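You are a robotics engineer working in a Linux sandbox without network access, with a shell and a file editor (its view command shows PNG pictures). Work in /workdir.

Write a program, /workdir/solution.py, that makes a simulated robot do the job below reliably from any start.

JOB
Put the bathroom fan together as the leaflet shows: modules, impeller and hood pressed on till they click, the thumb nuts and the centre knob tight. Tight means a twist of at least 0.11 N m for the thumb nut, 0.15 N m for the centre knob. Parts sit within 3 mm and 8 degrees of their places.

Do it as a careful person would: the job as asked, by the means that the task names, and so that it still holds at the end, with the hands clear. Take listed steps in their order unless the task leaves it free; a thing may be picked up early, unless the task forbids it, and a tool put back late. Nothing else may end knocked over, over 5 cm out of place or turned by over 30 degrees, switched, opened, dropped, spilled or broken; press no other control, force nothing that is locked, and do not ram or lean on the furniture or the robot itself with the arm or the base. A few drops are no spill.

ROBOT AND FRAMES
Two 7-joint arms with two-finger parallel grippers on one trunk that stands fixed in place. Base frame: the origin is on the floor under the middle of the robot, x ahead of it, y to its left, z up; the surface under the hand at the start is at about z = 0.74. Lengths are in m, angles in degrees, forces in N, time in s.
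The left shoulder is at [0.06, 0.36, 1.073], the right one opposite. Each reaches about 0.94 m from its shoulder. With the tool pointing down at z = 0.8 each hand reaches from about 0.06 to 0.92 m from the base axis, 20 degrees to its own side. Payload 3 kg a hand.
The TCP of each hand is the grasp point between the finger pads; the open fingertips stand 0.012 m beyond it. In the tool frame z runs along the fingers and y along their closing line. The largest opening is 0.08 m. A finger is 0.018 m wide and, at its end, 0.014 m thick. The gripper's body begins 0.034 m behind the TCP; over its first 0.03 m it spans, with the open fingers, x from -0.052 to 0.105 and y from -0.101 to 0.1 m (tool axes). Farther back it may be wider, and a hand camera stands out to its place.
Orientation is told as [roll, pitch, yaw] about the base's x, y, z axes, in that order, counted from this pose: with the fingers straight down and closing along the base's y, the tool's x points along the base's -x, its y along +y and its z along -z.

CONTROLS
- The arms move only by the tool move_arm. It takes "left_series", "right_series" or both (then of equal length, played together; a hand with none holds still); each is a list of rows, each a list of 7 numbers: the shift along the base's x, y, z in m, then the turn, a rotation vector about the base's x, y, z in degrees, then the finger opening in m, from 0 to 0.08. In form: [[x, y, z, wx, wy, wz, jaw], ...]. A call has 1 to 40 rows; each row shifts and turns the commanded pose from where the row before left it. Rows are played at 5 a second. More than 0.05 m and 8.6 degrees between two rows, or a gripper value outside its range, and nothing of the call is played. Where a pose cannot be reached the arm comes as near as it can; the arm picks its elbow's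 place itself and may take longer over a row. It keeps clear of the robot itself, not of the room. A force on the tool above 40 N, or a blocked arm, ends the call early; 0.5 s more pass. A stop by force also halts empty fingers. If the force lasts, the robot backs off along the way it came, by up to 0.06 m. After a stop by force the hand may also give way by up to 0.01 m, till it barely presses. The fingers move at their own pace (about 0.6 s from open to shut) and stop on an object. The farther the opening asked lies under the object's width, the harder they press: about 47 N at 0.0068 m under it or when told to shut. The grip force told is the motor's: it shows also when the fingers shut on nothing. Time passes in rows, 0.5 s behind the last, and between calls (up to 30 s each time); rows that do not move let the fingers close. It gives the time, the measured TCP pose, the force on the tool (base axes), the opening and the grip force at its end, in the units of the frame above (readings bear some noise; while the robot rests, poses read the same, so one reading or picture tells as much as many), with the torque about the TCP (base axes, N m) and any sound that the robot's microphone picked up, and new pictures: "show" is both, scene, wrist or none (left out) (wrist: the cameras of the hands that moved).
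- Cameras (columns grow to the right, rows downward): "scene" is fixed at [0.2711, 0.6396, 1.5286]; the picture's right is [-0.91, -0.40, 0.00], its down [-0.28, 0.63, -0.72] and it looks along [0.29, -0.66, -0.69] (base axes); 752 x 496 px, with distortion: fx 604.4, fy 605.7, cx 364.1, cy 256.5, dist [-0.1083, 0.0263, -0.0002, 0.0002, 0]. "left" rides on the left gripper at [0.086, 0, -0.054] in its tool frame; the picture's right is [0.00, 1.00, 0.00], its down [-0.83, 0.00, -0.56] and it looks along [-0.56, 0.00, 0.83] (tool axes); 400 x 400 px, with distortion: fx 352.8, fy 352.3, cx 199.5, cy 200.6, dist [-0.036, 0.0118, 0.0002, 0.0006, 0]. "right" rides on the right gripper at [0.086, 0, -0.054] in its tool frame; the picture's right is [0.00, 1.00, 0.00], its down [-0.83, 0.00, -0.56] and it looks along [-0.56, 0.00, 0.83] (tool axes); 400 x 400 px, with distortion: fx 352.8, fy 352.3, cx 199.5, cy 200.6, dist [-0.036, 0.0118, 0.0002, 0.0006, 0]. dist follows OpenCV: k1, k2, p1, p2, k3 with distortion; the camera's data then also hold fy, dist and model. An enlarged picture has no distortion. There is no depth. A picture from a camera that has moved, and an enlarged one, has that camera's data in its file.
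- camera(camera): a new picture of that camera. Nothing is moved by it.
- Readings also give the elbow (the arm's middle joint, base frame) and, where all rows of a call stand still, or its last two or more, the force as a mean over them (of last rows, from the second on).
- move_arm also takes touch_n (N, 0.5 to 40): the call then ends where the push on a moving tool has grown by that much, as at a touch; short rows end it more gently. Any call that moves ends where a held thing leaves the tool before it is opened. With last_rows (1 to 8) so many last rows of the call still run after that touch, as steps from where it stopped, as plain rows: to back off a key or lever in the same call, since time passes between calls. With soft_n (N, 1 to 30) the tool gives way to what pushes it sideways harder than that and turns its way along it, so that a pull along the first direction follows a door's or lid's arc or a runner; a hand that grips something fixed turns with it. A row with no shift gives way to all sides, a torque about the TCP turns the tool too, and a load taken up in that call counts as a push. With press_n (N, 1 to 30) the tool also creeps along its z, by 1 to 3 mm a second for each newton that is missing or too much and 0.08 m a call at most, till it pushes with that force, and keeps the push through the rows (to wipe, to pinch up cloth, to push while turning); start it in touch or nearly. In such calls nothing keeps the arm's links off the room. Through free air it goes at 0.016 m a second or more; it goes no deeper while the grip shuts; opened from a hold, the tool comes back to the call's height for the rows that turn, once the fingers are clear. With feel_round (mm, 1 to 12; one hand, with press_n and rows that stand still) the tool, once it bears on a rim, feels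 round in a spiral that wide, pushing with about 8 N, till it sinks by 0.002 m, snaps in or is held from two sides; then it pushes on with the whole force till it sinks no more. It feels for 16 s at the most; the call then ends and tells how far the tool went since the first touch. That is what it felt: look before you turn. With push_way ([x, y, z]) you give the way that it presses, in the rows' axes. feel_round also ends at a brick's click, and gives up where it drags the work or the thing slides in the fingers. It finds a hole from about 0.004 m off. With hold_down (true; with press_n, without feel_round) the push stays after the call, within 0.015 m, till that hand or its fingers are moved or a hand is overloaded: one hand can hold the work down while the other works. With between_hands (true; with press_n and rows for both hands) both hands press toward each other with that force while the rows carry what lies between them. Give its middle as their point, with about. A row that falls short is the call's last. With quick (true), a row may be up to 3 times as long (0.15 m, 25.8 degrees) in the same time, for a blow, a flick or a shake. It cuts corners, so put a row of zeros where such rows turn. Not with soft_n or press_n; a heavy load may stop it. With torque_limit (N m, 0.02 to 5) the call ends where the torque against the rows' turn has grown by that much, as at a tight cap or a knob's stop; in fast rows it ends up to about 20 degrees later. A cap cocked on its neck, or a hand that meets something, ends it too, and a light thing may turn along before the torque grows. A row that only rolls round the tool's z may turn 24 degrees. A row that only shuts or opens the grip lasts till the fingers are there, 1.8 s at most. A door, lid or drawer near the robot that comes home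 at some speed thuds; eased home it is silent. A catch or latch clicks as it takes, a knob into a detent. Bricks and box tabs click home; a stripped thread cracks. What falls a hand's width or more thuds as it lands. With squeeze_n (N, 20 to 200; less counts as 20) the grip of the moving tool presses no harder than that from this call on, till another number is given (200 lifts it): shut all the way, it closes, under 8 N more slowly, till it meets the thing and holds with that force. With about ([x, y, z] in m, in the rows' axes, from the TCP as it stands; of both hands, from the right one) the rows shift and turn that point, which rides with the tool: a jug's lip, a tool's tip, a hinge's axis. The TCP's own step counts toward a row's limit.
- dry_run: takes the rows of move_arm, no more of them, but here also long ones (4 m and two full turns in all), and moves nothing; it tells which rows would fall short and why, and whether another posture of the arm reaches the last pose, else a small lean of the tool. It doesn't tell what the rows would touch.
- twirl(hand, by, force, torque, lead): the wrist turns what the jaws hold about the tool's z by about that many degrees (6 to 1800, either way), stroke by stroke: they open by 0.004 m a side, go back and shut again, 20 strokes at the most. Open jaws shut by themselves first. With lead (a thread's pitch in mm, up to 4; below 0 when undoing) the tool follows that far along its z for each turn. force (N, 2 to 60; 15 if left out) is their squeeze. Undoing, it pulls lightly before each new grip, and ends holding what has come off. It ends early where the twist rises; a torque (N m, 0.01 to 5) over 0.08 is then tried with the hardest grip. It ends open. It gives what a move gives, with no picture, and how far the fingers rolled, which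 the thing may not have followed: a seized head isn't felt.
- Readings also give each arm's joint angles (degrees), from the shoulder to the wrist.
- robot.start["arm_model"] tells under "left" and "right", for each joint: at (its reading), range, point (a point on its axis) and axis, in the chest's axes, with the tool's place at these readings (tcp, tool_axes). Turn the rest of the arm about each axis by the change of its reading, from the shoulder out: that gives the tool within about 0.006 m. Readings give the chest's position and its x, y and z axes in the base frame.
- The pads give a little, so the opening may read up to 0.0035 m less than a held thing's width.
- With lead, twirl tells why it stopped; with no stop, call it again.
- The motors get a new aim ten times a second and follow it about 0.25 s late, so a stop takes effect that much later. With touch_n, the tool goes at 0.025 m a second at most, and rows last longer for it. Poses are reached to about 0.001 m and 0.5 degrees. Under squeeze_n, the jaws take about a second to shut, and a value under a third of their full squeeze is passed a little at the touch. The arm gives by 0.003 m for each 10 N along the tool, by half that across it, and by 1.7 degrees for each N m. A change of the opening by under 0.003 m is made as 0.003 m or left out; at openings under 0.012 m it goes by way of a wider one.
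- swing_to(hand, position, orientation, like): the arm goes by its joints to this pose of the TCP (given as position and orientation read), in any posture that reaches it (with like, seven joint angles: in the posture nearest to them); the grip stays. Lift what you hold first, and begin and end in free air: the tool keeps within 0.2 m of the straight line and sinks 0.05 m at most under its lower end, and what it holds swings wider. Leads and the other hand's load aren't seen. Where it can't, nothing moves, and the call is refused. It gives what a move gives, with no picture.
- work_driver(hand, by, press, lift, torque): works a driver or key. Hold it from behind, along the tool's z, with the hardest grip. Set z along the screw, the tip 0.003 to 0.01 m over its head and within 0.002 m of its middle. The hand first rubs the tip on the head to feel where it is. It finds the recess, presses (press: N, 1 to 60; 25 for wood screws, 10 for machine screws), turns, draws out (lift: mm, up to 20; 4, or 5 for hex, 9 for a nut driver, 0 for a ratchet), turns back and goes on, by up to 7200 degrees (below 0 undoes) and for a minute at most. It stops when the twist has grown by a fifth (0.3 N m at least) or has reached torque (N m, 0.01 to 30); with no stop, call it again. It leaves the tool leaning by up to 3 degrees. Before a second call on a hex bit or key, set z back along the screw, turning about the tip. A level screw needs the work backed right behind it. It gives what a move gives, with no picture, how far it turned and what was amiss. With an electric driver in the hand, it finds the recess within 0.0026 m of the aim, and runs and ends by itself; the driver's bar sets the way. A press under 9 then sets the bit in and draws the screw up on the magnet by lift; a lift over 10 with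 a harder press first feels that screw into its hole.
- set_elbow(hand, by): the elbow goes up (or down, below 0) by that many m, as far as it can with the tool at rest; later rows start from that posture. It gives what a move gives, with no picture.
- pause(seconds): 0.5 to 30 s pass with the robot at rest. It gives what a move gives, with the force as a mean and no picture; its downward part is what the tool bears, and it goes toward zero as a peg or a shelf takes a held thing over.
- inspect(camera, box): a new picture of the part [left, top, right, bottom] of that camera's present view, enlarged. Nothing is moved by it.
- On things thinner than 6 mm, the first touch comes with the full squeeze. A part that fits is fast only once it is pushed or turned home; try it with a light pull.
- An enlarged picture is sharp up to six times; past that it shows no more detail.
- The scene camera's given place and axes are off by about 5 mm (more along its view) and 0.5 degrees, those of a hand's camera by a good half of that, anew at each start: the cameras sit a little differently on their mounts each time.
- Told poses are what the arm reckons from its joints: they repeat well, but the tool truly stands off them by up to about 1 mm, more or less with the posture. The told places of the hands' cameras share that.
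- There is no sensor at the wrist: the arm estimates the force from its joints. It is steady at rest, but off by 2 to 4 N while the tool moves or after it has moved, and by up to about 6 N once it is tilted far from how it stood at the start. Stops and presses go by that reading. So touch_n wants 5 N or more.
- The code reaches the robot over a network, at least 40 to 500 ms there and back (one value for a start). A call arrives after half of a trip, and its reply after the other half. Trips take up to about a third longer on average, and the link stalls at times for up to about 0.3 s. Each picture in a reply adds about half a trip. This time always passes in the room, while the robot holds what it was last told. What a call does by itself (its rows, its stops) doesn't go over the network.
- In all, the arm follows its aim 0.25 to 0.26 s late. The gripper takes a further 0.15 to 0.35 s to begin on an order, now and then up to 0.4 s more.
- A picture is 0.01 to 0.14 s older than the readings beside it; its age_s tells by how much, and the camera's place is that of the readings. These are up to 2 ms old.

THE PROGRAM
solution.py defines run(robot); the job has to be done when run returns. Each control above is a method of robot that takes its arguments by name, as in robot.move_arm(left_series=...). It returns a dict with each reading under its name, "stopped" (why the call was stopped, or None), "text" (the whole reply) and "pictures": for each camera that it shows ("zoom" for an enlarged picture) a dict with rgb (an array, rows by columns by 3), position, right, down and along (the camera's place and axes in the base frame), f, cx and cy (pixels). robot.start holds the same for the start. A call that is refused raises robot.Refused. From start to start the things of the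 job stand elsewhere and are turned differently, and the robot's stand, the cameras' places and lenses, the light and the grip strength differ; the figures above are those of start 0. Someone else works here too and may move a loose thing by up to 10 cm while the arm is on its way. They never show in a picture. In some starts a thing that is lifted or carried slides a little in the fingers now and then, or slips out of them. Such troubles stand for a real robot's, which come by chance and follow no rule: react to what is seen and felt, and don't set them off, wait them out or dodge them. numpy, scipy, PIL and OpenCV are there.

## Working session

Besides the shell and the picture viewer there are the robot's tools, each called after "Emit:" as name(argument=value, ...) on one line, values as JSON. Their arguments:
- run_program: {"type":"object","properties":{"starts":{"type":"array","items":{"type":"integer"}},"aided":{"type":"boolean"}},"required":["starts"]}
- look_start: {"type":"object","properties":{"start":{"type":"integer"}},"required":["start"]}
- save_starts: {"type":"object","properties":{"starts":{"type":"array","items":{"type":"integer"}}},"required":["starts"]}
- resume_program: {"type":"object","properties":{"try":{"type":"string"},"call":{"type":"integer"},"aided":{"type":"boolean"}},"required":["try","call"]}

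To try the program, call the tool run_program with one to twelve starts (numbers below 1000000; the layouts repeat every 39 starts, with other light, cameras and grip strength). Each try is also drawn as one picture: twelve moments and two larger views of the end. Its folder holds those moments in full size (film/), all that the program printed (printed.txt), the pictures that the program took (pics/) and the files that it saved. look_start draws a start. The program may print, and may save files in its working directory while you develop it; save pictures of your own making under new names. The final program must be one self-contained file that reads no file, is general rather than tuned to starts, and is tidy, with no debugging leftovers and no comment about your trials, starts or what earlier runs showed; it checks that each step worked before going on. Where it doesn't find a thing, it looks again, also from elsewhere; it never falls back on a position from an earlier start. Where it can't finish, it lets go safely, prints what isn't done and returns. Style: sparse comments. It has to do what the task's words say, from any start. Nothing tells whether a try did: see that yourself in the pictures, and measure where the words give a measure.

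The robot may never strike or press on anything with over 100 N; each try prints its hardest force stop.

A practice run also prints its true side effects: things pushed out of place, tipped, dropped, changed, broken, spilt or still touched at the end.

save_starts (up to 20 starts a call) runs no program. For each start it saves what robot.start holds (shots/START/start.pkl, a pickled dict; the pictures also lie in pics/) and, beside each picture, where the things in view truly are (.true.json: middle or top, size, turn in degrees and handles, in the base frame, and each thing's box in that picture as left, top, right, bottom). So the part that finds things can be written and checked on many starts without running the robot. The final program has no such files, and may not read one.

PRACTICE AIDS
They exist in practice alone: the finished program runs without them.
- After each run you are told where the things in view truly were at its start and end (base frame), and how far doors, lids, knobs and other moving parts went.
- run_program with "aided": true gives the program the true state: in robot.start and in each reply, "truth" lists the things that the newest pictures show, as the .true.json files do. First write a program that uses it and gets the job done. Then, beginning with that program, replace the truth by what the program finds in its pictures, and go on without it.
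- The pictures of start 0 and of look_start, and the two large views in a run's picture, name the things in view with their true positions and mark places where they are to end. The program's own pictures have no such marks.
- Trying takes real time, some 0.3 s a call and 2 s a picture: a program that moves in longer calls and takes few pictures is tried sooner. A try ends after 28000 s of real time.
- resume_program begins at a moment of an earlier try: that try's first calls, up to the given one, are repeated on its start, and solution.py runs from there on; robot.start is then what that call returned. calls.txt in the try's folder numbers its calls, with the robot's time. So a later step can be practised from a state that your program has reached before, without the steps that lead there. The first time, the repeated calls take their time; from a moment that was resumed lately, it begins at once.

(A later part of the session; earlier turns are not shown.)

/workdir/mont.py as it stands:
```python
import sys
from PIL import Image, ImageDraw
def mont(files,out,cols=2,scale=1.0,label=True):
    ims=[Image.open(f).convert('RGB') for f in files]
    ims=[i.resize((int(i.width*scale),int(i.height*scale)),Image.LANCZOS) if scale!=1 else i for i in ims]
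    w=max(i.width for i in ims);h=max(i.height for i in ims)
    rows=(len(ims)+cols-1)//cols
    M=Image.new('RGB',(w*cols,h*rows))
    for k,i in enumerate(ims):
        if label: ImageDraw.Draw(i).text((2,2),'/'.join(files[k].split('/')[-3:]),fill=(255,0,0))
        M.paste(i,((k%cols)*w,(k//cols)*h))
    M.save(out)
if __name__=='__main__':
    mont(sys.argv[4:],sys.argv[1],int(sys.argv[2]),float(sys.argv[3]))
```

View /workdir/tmp/a.png

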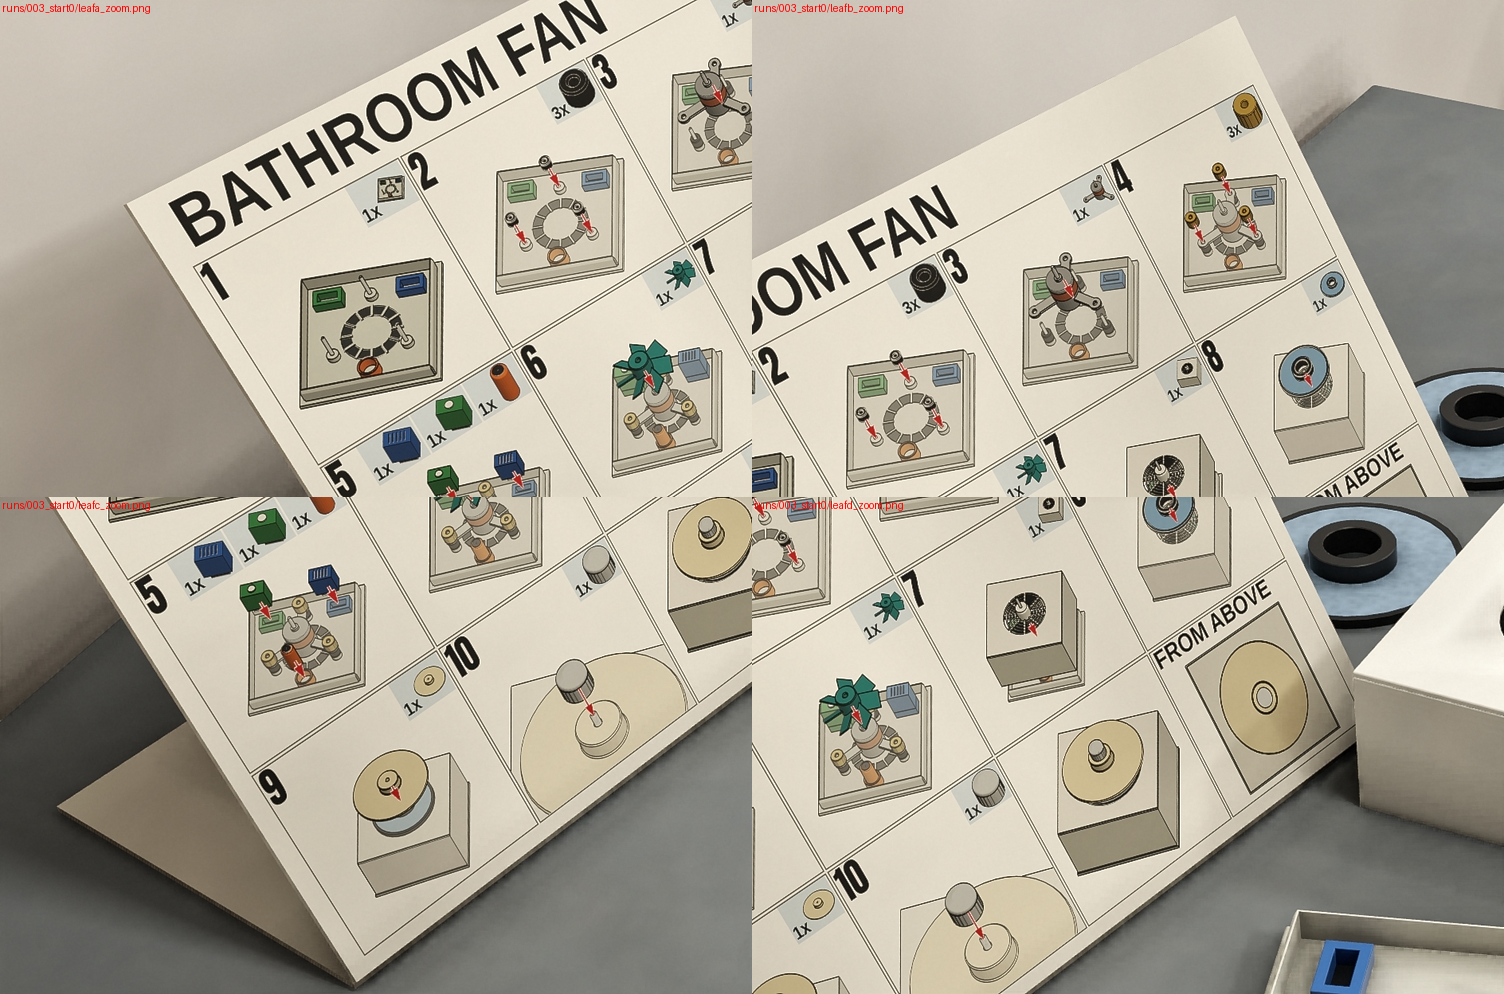

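View /workdir/tmp/b.png

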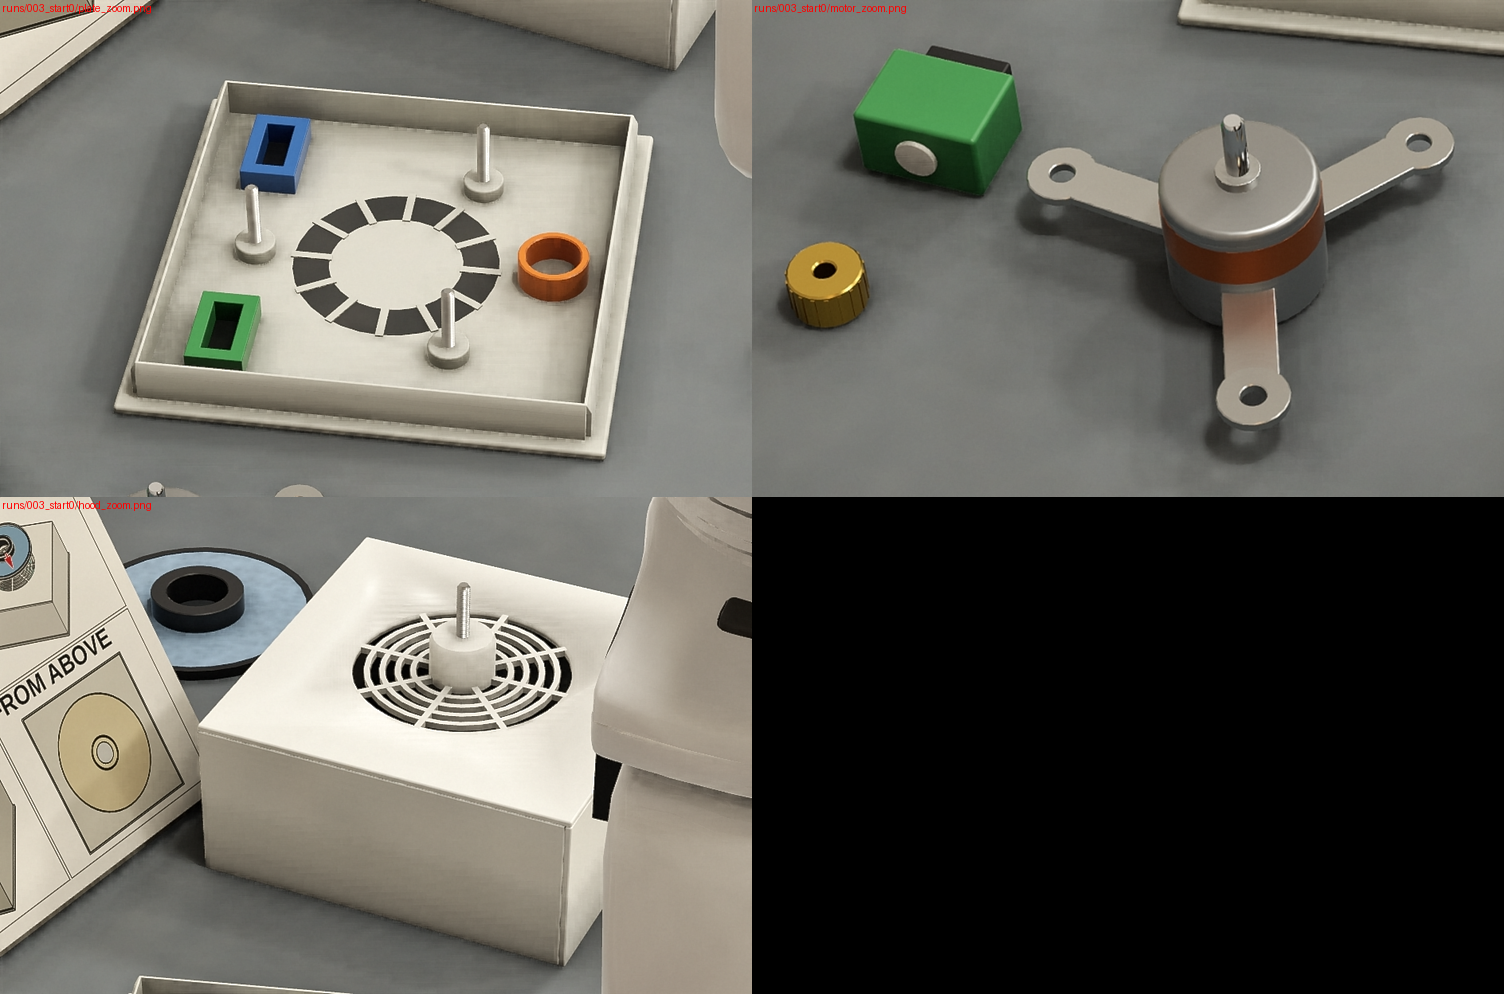

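View /workdir/tmp/c.png

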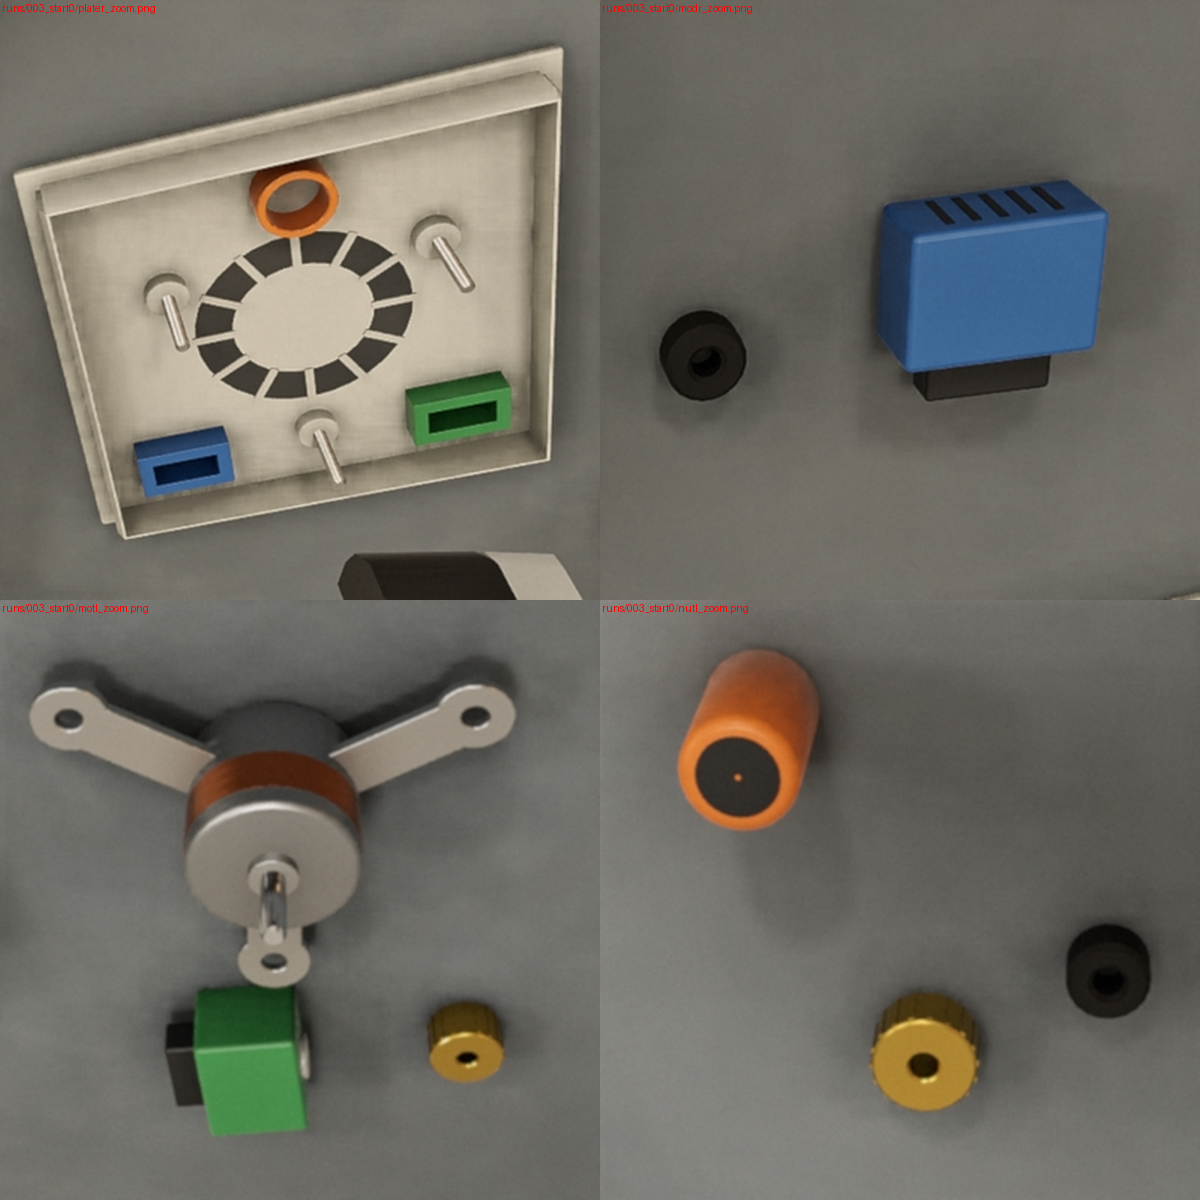

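```bash
cd /workdir; python3 - <<'E'
import json,pickle,glob,collections,numpy as np
T={}
for s in range(39):
    th={}
    for c in ['scene','left','right']:
        for t in json.load(open(f'shots/{s}/pics/000_{c}.true.json'))['things']:
            th[(t['name'],tuple(t['centre']))]=t
    T[s]=list(th.values())
pickle.dump(T,open('truth.pkl','wb'))
by=collections.defaultdict(list)
for s in T:
    for t in T[s]: by[t['name']].append((s,t))
for n,l in by.items():
    c=np.array([t['centre'] for s,t in l])
    print(n,len(l),'x',c[:,0].min(),c[:,0].max(),'y',c[:,1].min(),c[:,1].max(),'z',c[:,2].min(),c[:,2].max())
    print('   sizes',collections.Counter(tuple(t['size']) for s,t in l),'tilts',collections.Counter(t['tilt'] for s,t in l))
    print('   yaw',sorted(int(t['yaw']) for s,t in l) if len(l)<50 else '')
for s in range(39):
    d=pickle.load(open(f'shots/{s}/start.pkl','rb'))
    g=lambda n:[t for t in T[s] if t['name']==n]
    f=lambda n:(g(n)[0]['centre'][:2],g(n)[0]['yaw']) if g(n) else None
    print(s,len(T[s]),d['left_position'],d['right_position'],d['chest position'],np.round(d['pictures']['scene']['position'],2),T[s][0]['foot_top_z'][0],f('fan back plate'),f('fan hood'))
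E
python3 mont.py tmp/a.png 3 0.8 shots/{1,2,3,4,5,6,7,8,9,10,11,12}/pics/000_scene.png
```

```text
fan back plate 39 x 0.527 0.806 y -0.164 0.082 z 0.758 0.758
   sizes Counter({(0.182, 0.182, 0.037): 39}) tilts Counter({0: 39})
   yaw [-180, -175, -165, -103, -98, -93, -93, -93, -93, -92, -91, -91, -91, -90, -90, -90, -90, -90, -90, -89, -88, -88, -88, -82, -77, -76, -74, 0, 3, 70, 72, 82, 88, 93, 93, 95, 99, 152, 177]
rubber bush 117 x 0.381 0.922 y -0.21 0.454 z 0.745 0.745
   sizes Counter({(0.016, 0.016, 0.01): 117}) tilts Counter({0: 117})
   yaw 
fan motor 38 x 0.452 0.901 y -0.029 0.48 z 0.769 0.769
   sizes Counter({(0.114, 0.101, 0.058): 38}) tilts Counter({0: 38})
   yaw [-168, -137, -110, -102, -100, -97, -95, -94, -90, -90, -88, -81, -72, -38, -28, -17, -8, 0, 13, 13, 15, 19, 30, 37, 38, 50, 80, 81, 89, 96, 97, 99, 108, 112, 119, 145, 162, 173]
capacitor 39 x 0.378 0.878 y -0.167 0.474 z 0.757 0.757
   sizes Counter({(0.02, 0.02, 0.034): 39}) tilts Counter({0: 39})
   yaw [-150, -139, -133, -131, -114, -111, -104, -88, -86, -78, -30, -23, -8, 10, 12, 12, 15, 19, 24, 32, 33, 34, 59, 67, 75, 76, 86, 86, 88, 107, 120, 121, 121, 135, 144, 145, 165, 167, 177]
filter mat 38 x 0.545 0.906 y -0.628 -0.36 z 0.748 0.748
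   sizes Counter({(0.12, 0.12, 0.016): 38}) tilts Counter({0: 38})
   yaw [-177, -167, -166, -164, -115, -109, -109, -103, -94, -88, -87, -77, -72, -55, -48, -48, -20, -11, -10, 2, 4, 12, 36, 63, 64, 69, 75, 76, 78, 83, 94, 97, 101, 122, 123, 136, 168, 177]
front disc 39 x 0.421 0.671 y -0.448 -0.134 z 0.748 0.748
   sizes Counter({(0.144, 0.144, 0.016): 39}) tilts Counter({0: 39})
   yaw [-180, -179, -172, -144, -120, -120, -100, -95, -94, -93, -93, -93, -91, -91, -91, -91, -90, -90, -88, -88, -85, -84, -83, -83, -81, -25, -19, -14, -1, 0, 6, 24, 61, 66, 80, 94, 156, 177, 179]
thumb nut 117 x 0.365 0.905 y -0.208 0.513 z 0.746 0.746
   sizes Counter({(0.02, 0.02, 0.012): 117}) tilts Counter({0: 117})
   yaw 
impeller 39 x 0.466 0.901 y 0.181 0.501 z 0.753 0.753
   sizes Counter({(0.094, 0.096, 0.026): 39}) tilts Counter({0: 39})
   yaw [-175, -170, -169, -150, -140, -138, -97, -97, -94, -93, -93, -91, -86, -75, -60, -20, -19, -10, 1, 4, 5, 6, 10, 13, 15, 36, 45, 63, 64, 83, 101, 114, 115, 119, 145, 153, 160, 161, 173]
timer module 39 x 0.406 0.778 y 0.028 0.414 z 0.751 0.751
   sizes Counter({(0.036, 0.022, 0.036): 39}) tilts Counter({90: 39})
   yaw [-174, -166, -161, -161, -150, -149, -132, -132, -111, -109, -106, -106, -103, -98, -98, -84, -75, -74, -44, -41, -24, -5, -2, 11, 32, 58, 78, 83, 92, 107, 107, 109, 117, 131, 150, 151, 159, 160, 162]
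humidity module 39 x 0.418 0.852 y -0.158 0.518 z 0.751 0.751
   sizes Counter({(0.036, 0.022, 0.036): 39}) tilts Counter({90: 39})
   yaw [-163, -161, -160, -150, -147, -139, -130, -98, -90, -88, -84, -84, -82, -73, -69, -63, -35, -34, -21, -16, 4, 9, 10, 11, 25, 47, 54, 75, 76, 92, 113, 115, 123, 141, 154, 156, 162, 174, 179]
fan hood 39 x 0.497 0.856 y -0.456 -0.117 z 0.801 0.801
   sizes Counter({(0.178, 0.178, 0.122): 39}) tilts Counter({0: 39})
   yaw [-172, -110, -107, -104, -99, -95, -95, -93, -93, -93, -93, -92, -92, -92, -92, -92, -91, -91, -90, -90, -90, -90, -88, -88, -87, -87, -87, -87, -85, -85, -83, -83, -80, -74, 87, 89, 103, 164, 180]
centre knob 39 x 0.38 0.864 y -0.591 0.1 z 0.749 0.749
   sizes Counter({(0.026, 0.026, 0.018): 39}) tilts Counter({0: 39})
   yaw [-179, -171, -142, -119, -113, -108, -106, -101, -88, -85, -82, -74, -62, -35, -2, 7, 8, 11, 16, 25, 32, 35, 49, 50, 53, 58, 68, 70, 76, 79, 100, 102, 112, 114, 129, 129, 130, 154, 175]
fan leaflet 1 x 0.927 0.927 y -0.059 -0.059 z 0.873 0.873
   sizes Counter({(0.42, 0.193, 0.265): 1}) tilts Counter({0: 1})
   yaw [-101]
0 16 [0.4076, 0.0495, 1.0474] [0.4291, -0.3001, 1.0566] [0.0, 0.0001, 1.0729] [0.27 0.64 1.53] 0.74 ([0.643, -0.136], -74.0) ([0.675, -0.385], -91.0)
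1 16 [0.5182, 0.236, 1.0478] [0.5062, -0.2063, 1.0824] [-0.0001, 0.0001, 1.073] [0.34 0.63 1.66] 0.74 ([0.608, 0.009], 72.0) ([0.759, -0.242], -88.0)
2 16 [0.581, 0.2073, 1.0449] [0.4468, -0.2649, 1.0621] [-0.0001, 0.0001, 1.0728] [0.08 0.73 1.14] 0.74 ([0.71, -0.1], -90.0) ([0.821, -0.336], -107.0)
3 16 [0.4892, 0.2105, 1.0304] [0.5658, -0.1991, 1.0445] [0.0002, -0.0, 1.0729] [0.18 0.76 1.56] 0.74 ([0.663, 0.043], -89.0) ([0.775, -0.172], -95.0)
4 16 [0.4874, 0.3352, 1.0191] [0.5346, -0.189, 0.9943] [0.0001, 0.0, 1.0728] [0.31 0.89 1.06] 0.74 ([0.729, 0.073], -88.0) ([0.813, -0.211], -87.0)
5 16 [0.6038, 0.1515, 1.0563] [0.5665, -0.3336, 1.0594] [0.0, -0.0, 1.0731] [0.18 0.73 1.43] 0.74 ([0.56, -0.05], -90.0) ([0.623, -0.287], -80.0)
6 16 [0.5455, 0.224, 1.0725] [0.6428, -0.1844, 0.9935] [-0.0003, -0.0002, 1.0732] [0.28 0.96 1.11] 0.74 ([0.643, 0.025], -93.0) ([0.741, -0.222], -87.0)
7 16 [0.5172, 0.2282, 1.0092] [0.5378, -0.345, 0.9762] [0.0, -0.0001, 1.0727] [ 0.51 -0.02  1.92] 0.74 ([0.806, -0.04], 70.0) ([0.856, -0.312], 180.0)
8 16 [0.6608, 0.1931, 1.0416] [0.6115, -0.2813, 1.0474] [-0.0001, -0.0, 1.073] [ 0.29 -0.85  1.57] 0.74 ([0.671, -0.103], 0.0) ([0.739, -0.345], -85.0)
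9 16 [0.6075, 0.2068, 1.0316] [0.6391, -0.1948, 1.0186] [-0.0, 0.0, 1.0729] [0.36 0.76 1.61] 0.74 ([0.625, 0.059], -82.0) ([0.722, -0.165], -99.0)
10 16 [0.5596, 0.117, 1.0377] [0.4475, -0.29, 0.9838] [0.0001, 0.0002, 1.0729] [ 0.45 -0.96  1.46] 0.74 ([0.725, -0.086], 99.0) ([0.789, -0.305], -92.0)
11 16 [0.4977, 0.1432, 1.0205] [0.5712, -0.3551, 1.0774] [-0.0001, -0.0001, 1.073] [0.44 0.63 1.55] 0.74 ([0.67, -0.15], 93.0) ([0.828, -0.403], -93.0)
12 16 [0.583, 0.1807, 1.0129] [0.5, -0.3534, 1.0157] [0.0001, 0.0001, 1.073] [-0.06 -0.91  1.18] 0.74 ([0.615, -0.054], -93.0) ([0.684, -0.265], 87.0)
13 15 [0.481, 0.0652, 1.0423] [0.5312, -0.357, 1.0662] [0.0, 0.0, 1.0731] [ 0.3  -0.32  1.88] 0.74 ([0.66, -0.1], -90.0) ([0.742, -0.312], -85.0)
14 16 [0.6439, 0.1948, 0.9913] [0.5468, -0.1997, 0.9888] [-0.0001, -0.0, 1.073] [0.29 0.88 1.29] 0.74 ([0.734, 0.019], 152.0) ([0.757, -0.241], -104.0)
15 16 [0.4779, 0.0826, 1.0343] [0.5375, -0.2985, 1.0632] [0.0001, -0.0001, 1.073] [-0.06 -0.85  1.5 ] 0.74 ([0.527, -0.113], 93.0) ([0.672, -0.325], -95.0)
16 16 [0.6421, 0.1881, 1.0061] [0.5056, -0.1811, 0.997] [-0.0, -0.0001, 1.0731] [-0.17  1.23  1.85] 0.74 ([0.671, -0.103], -98.0) ([0.73, -0.317], -93.0)
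17 16 [0.5649, 0.1165, 1.0659] [0.4621, -0.2759, 1.0497] [-0.0001, -0.0001, 1.0731] [ 0.37 -0.45  1.91] 0.74 ([0.714, -0.104], 88.0) ([0.689, -0.348], -83.0)
18 16 [0.5158, 0.221, 1.0805] [0.6121, -0.2422, 1.0083] [-0.0001, 0.0001, 1.073] [0.19 0.59 1.59] 0.74 ([0.673, 0.032], -103.0) ([0.823, -0.205], 164.0)
19 16 [0.5049, 0.1163, 0.997] [0.5572, -0.4037, 1.0005] [-0.0, 0.0001, 1.0731] [0.21 0.86 1.18] 0.74 ([0.747, -0.052], 3.0) ([0.733, -0.274], -93.0)
20 16 [0.6038, 0.2849, 0.9786] [0.6187, -0.2382, 1.0664] [0.0001, -0.0, 1.073] [0.   0.78 1.16] 0.74 ([0.653, -0.027], -93.0) ([0.7, -0.259], -172.0)
21 16 [0.4516, 0.2479, 1.0215] [0.5216, -0.2117, 1.0795] [0.0001, -0.0, 1.0731] [0.16 0.7  1.62] 0.74 ([0.62, 0.082], -77.0) ([0.694, -0.169], -74.0)
22 16 [0.6098, 0.2005, 1.0074] [0.473, -0.269, 1.0586] [0.0001, -0.0001, 1.0731] [ 0.33 -0.85  1.46] 0.74 ([0.702, -0.106], -88.0) ([0.748, -0.315], -87.0)
23 16 [0.5042, 0.2042, 1.0142] [0.5248, -0.2167, 1.0551] [0.0001, -0.0001, 1.0731] [0.12 0.86 1.48] 0.74 ([0.55, 0.013], -91.0) ([0.66, -0.212], -92.0)
24 16 [0.6154, 0.0281, 1.0477] [0.4352, -0.3328, 0.9775] [0.0003, -0.0002, 1.0729] [0.14 0.73 1.07] 0.74 ([0.616, -0.156], -165.0) ([0.78, -0.368], -90.0)
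25 16 [0.5234, 0.2348, 1.052] [0.6344, -0.2915, 0.9791] [-0.0, 0.0, 1.0729] [0.29 0.86 1.42] 0.74 ([0.681, 0.05], -90.0) ([0.768, -0.176], -110.0)
26 16 [0.4831, 0.0479, 1.0436] [0.4713, -0.3105, 1.0451] [0.0, 0.0001, 1.073] [0.06 0.6  1.41] 0.74 ([0.63, -0.105], -91.0) ([0.729, -0.33], -92.0)
27 16 [0.6382, 0.176, 1.0271] [0.5986, -0.3093, 1.0688] [0.0001, -0.0001, 1.0731] [0.33 0.85 1.23] 0.74 ([0.684, -0.025], 82.0) ([0.685, -0.248], -90.0)
28 16 [0.6512, 0.0233, 1.0176] [0.4159, -0.307, 0.9817] [0.0, -0.0001, 1.0731] [0.44 0.64 1.6 ] 0.74 ([0.681, -0.164], 177.0) ([0.677, -0.398], -87.0)
29 16 [0.5936, 0.3606, 0.9857] [0.5109, -0.1837, 1.0312] [0.0001, -0.0002, 1.0731] [ 0.23 -0.33  2.15] 0.74 ([0.564, 0.018], -180.0) ([0.778, -0.117], -93.0)
30 16 [0.4996, 0.1344, 1.0497] [0.4959, -0.2407, 1.0076] [0.0, -0.0, 1.073] [0.21 0.64 1.47] 0.74 ([0.744, -0.053], -175.0) ([0.79, -0.284], -83.0)
31 16 [0.5701, 0.3653, 1.0155] [0.6235, -0.196, 1.0091] [0.0001, -0.0001, 1.0728] [ 0.29 -0.78  1.52] 0.74 ([0.657, -0.032], 95.0) ([0.753, -0.244], 89.0)
32 16 [0.5414, 0.27, 1.0531] [0.5248, -0.1936, 0.9803] [-0.0001, 0.0002, 1.0731] [0.6  0.77 1.44] 0.74 ([0.714, -0.013], -91.0) ([0.78, -0.273], -90.0)
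33 16 [0.5368, 0.3098, 1.0373] [0.6721, -0.164, 1.0615] [-0.0001, 0.0, 1.0729] [ 0.14 -0.83  1.47] 0.74 ([0.579, 0.009], -88.0) ([0.497, -0.456], 103.0)
34 16 [0.5647, 0.137, 1.0535] [0.5218, -0.2853, 0.9944] [0.0, -0.0001, 1.073] [ 0.46 -0.39  1.92] 0.74 ([0.771, -0.052], -93.0) ([0.81, -0.294], -92.0)
35 16 [0.6124, 0.2412, 1.0167] [0.548, -0.1859, 1.0328] [-0.0002, 0.0, 1.073] [ 0.52 -1.01  1.23] 0.74 ([0.71, 0.0], -90.0) ([0.78, -0.218], -90.0)
36 16 [0.6027, 0.1669, 1.02] [0.5119, -0.3056, 1.0402] [0.0002, -0.0, 1.0729] [0.27 0.79 1.5 ] 0.74 ([0.66, -0.05], -90.0) ([0.758, -0.247], -91.0)
37 16 [0.5605, 0.2066, 1.0304] [0.5903, -0.2279, 1.0132] [0.0001, 0.0002, 1.0732] [0.27 0.87 1.54] 0.74 ([0.683, 0.012], -76.0) ([0.689, -0.22], -92.0)
38 16 [0.634, 0.0157, 1.047] [0.4207, -0.3026, 1.0278] [-0.0, -0.0001, 1.0729] [0.03 0.62 1.24] 0.74 ([0.664, -0.153], -92.0) ([0.73, -0.378], -88.0)
```

View /workdir/tmp/a.png

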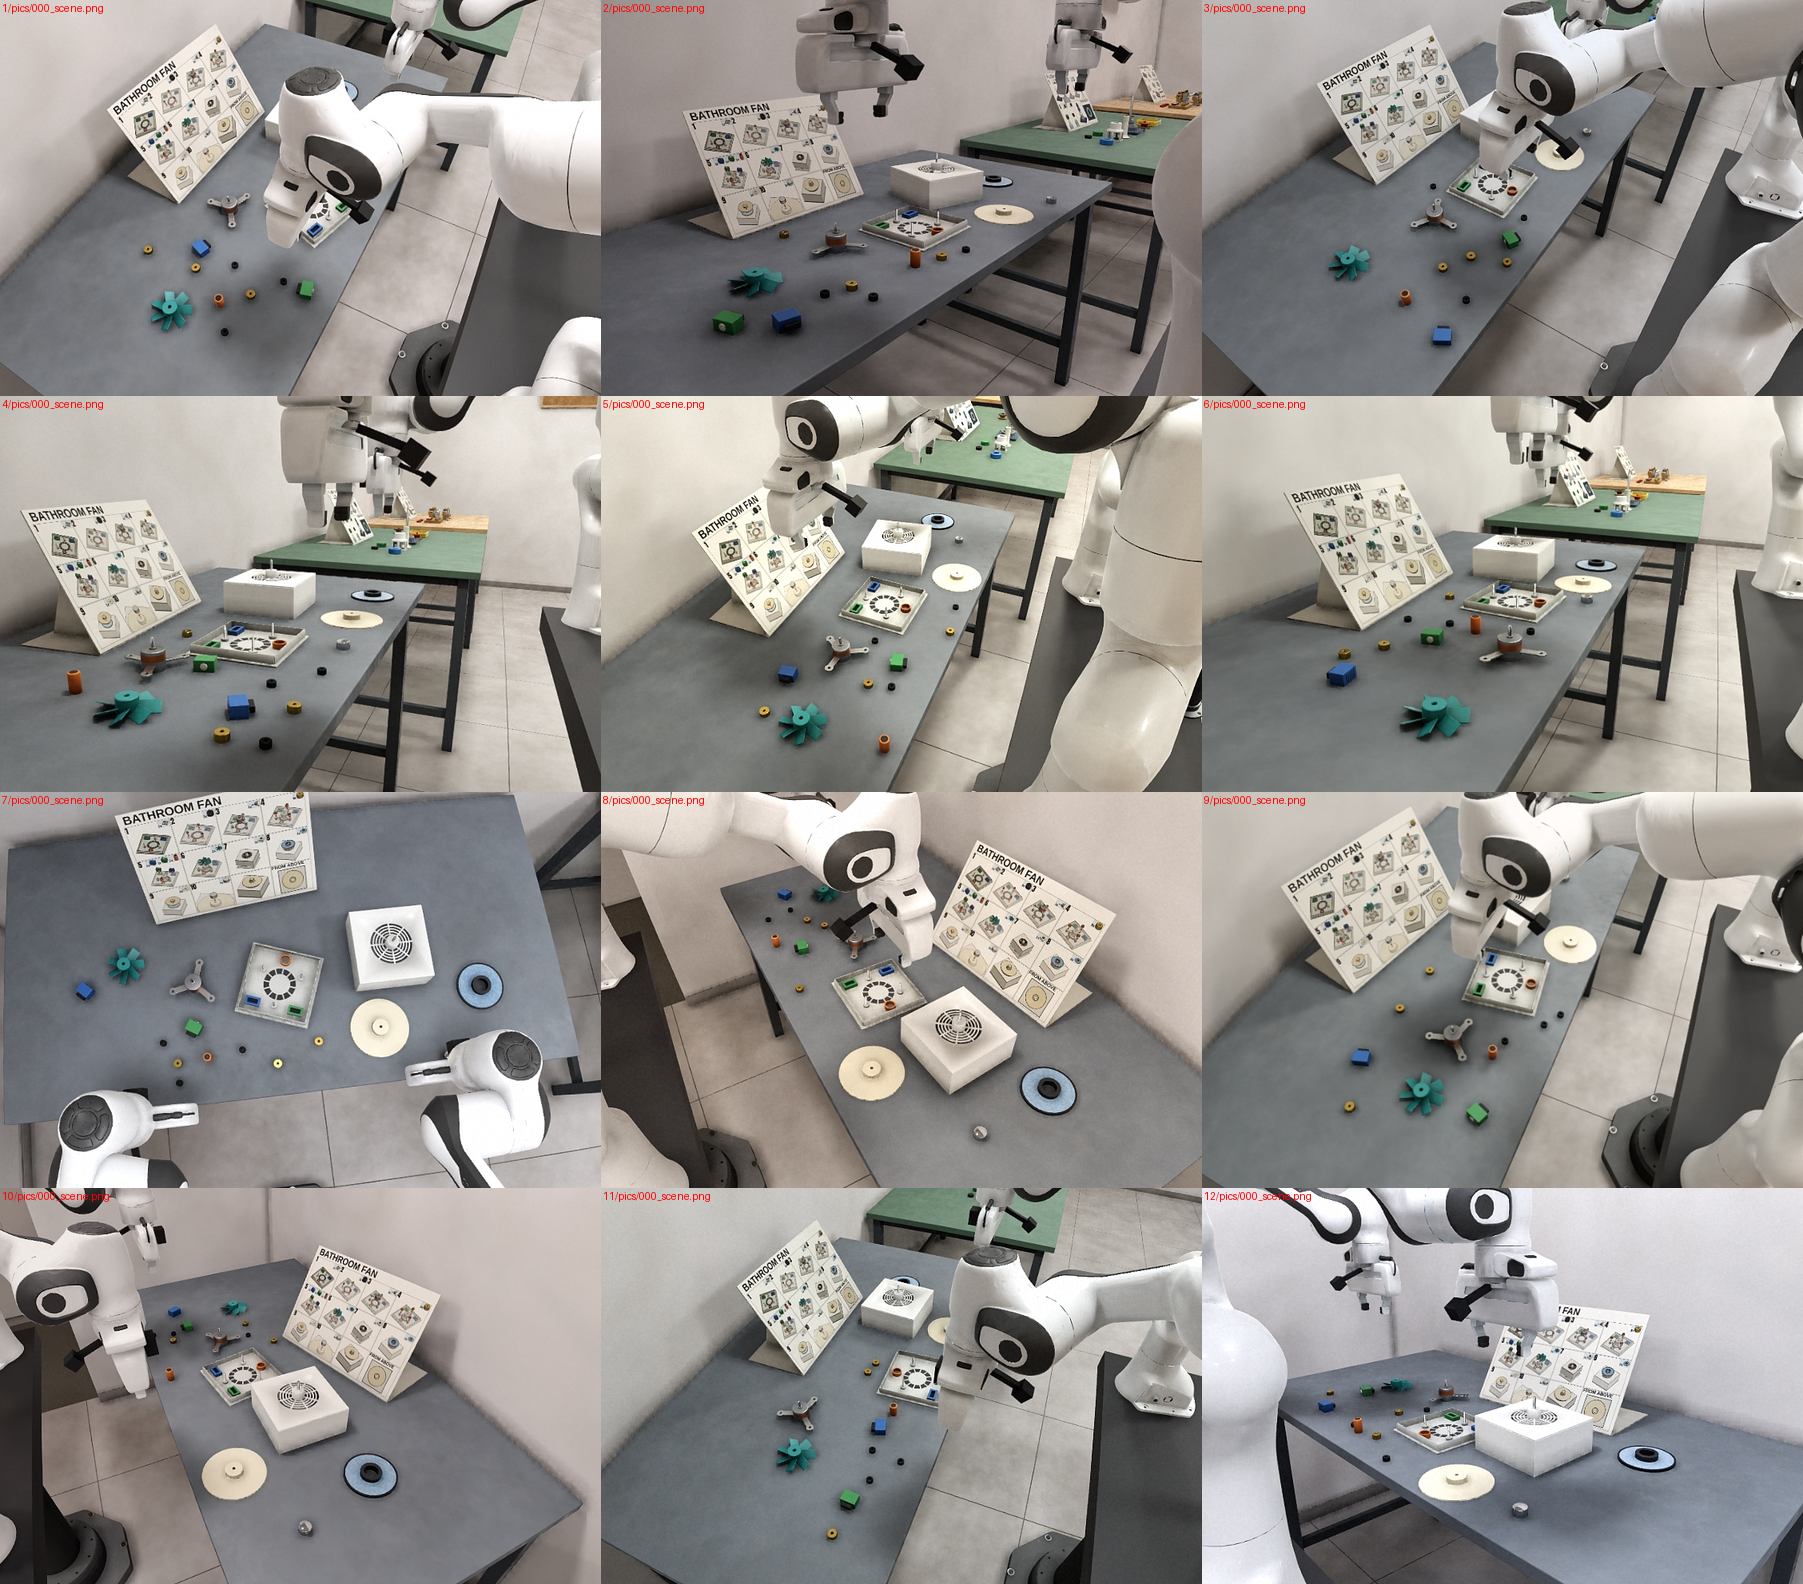

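```bash
cd /workdir; python3 mont.py tmp/a.png 4 0.62 shots/{13,14,15,16,17,18,19,20,21,22,23,24,25,26,27,28,29,30,31,32,33,34,35,36,37,38}/pics/000_scene.png
python3 - <<'E'
import pickle,numpy as np,cv2
T=pickle.load(open('truth.pkl','rb'))
col={'fan back plate':(200,200,200),'rubber bush':(0,0,0),'fan motor':(120,120,255),'capacitor':(0,128,255),'filter mat':(255,200,150),'front disc':(150,230,230),'thumb nut':(0,200,230),'impeller':(150,150,0),'timer module':(0,200,0),'humidity module':(255,0,0),'fan hood':(255,255,255),'centre knob':(255,0,255),'fan leaflet':(0,0,255)}
W,H=390,220;S=300
M=np.full((H*8,W*5,3),100,np.uint8)
for s in T:
    ox,oy=(s%5)*W,(s//5)*H
    P=lambda x,y:(int(ox+(0.6-y)*S),int(oy+(1.03-x)*S))
    cv2.rectangle(M,(ox,oy),(ox+W,oy+H),(0,0,0));cv2.putText(M,str(s),(ox+3,oy+18),0,0.6,(0,0,255),2)
    for t in T[s]:
        x,y,_=t['centre'];a=np.radians(t['yaw']);sx,sy,_=t['size']
        if t['name'] in('fan back plate','fan hood','timer module','humidity module','fan leaflet'):
            if 'module' in t['name']: sy=sx
            pts=[P(x+u*sx/2*np.cos(a)-v*sy/2*np.sin(a),y+u*sx/2*np.sin(a)+v*sy/2*np.cos(a)) for u,v in[(1,1),(1,-1),(-1,-1),(-1,1)]]
            cv2.fillPoly(M,[np.array(pts)],col[t['name']])
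        else: cv2.circle(M,P(x,y),int(sx/2*S+.5),col[t['name']],-1)
cv2.imwrite('tmp/b.png',M)
E
```

```text
(no output)
```

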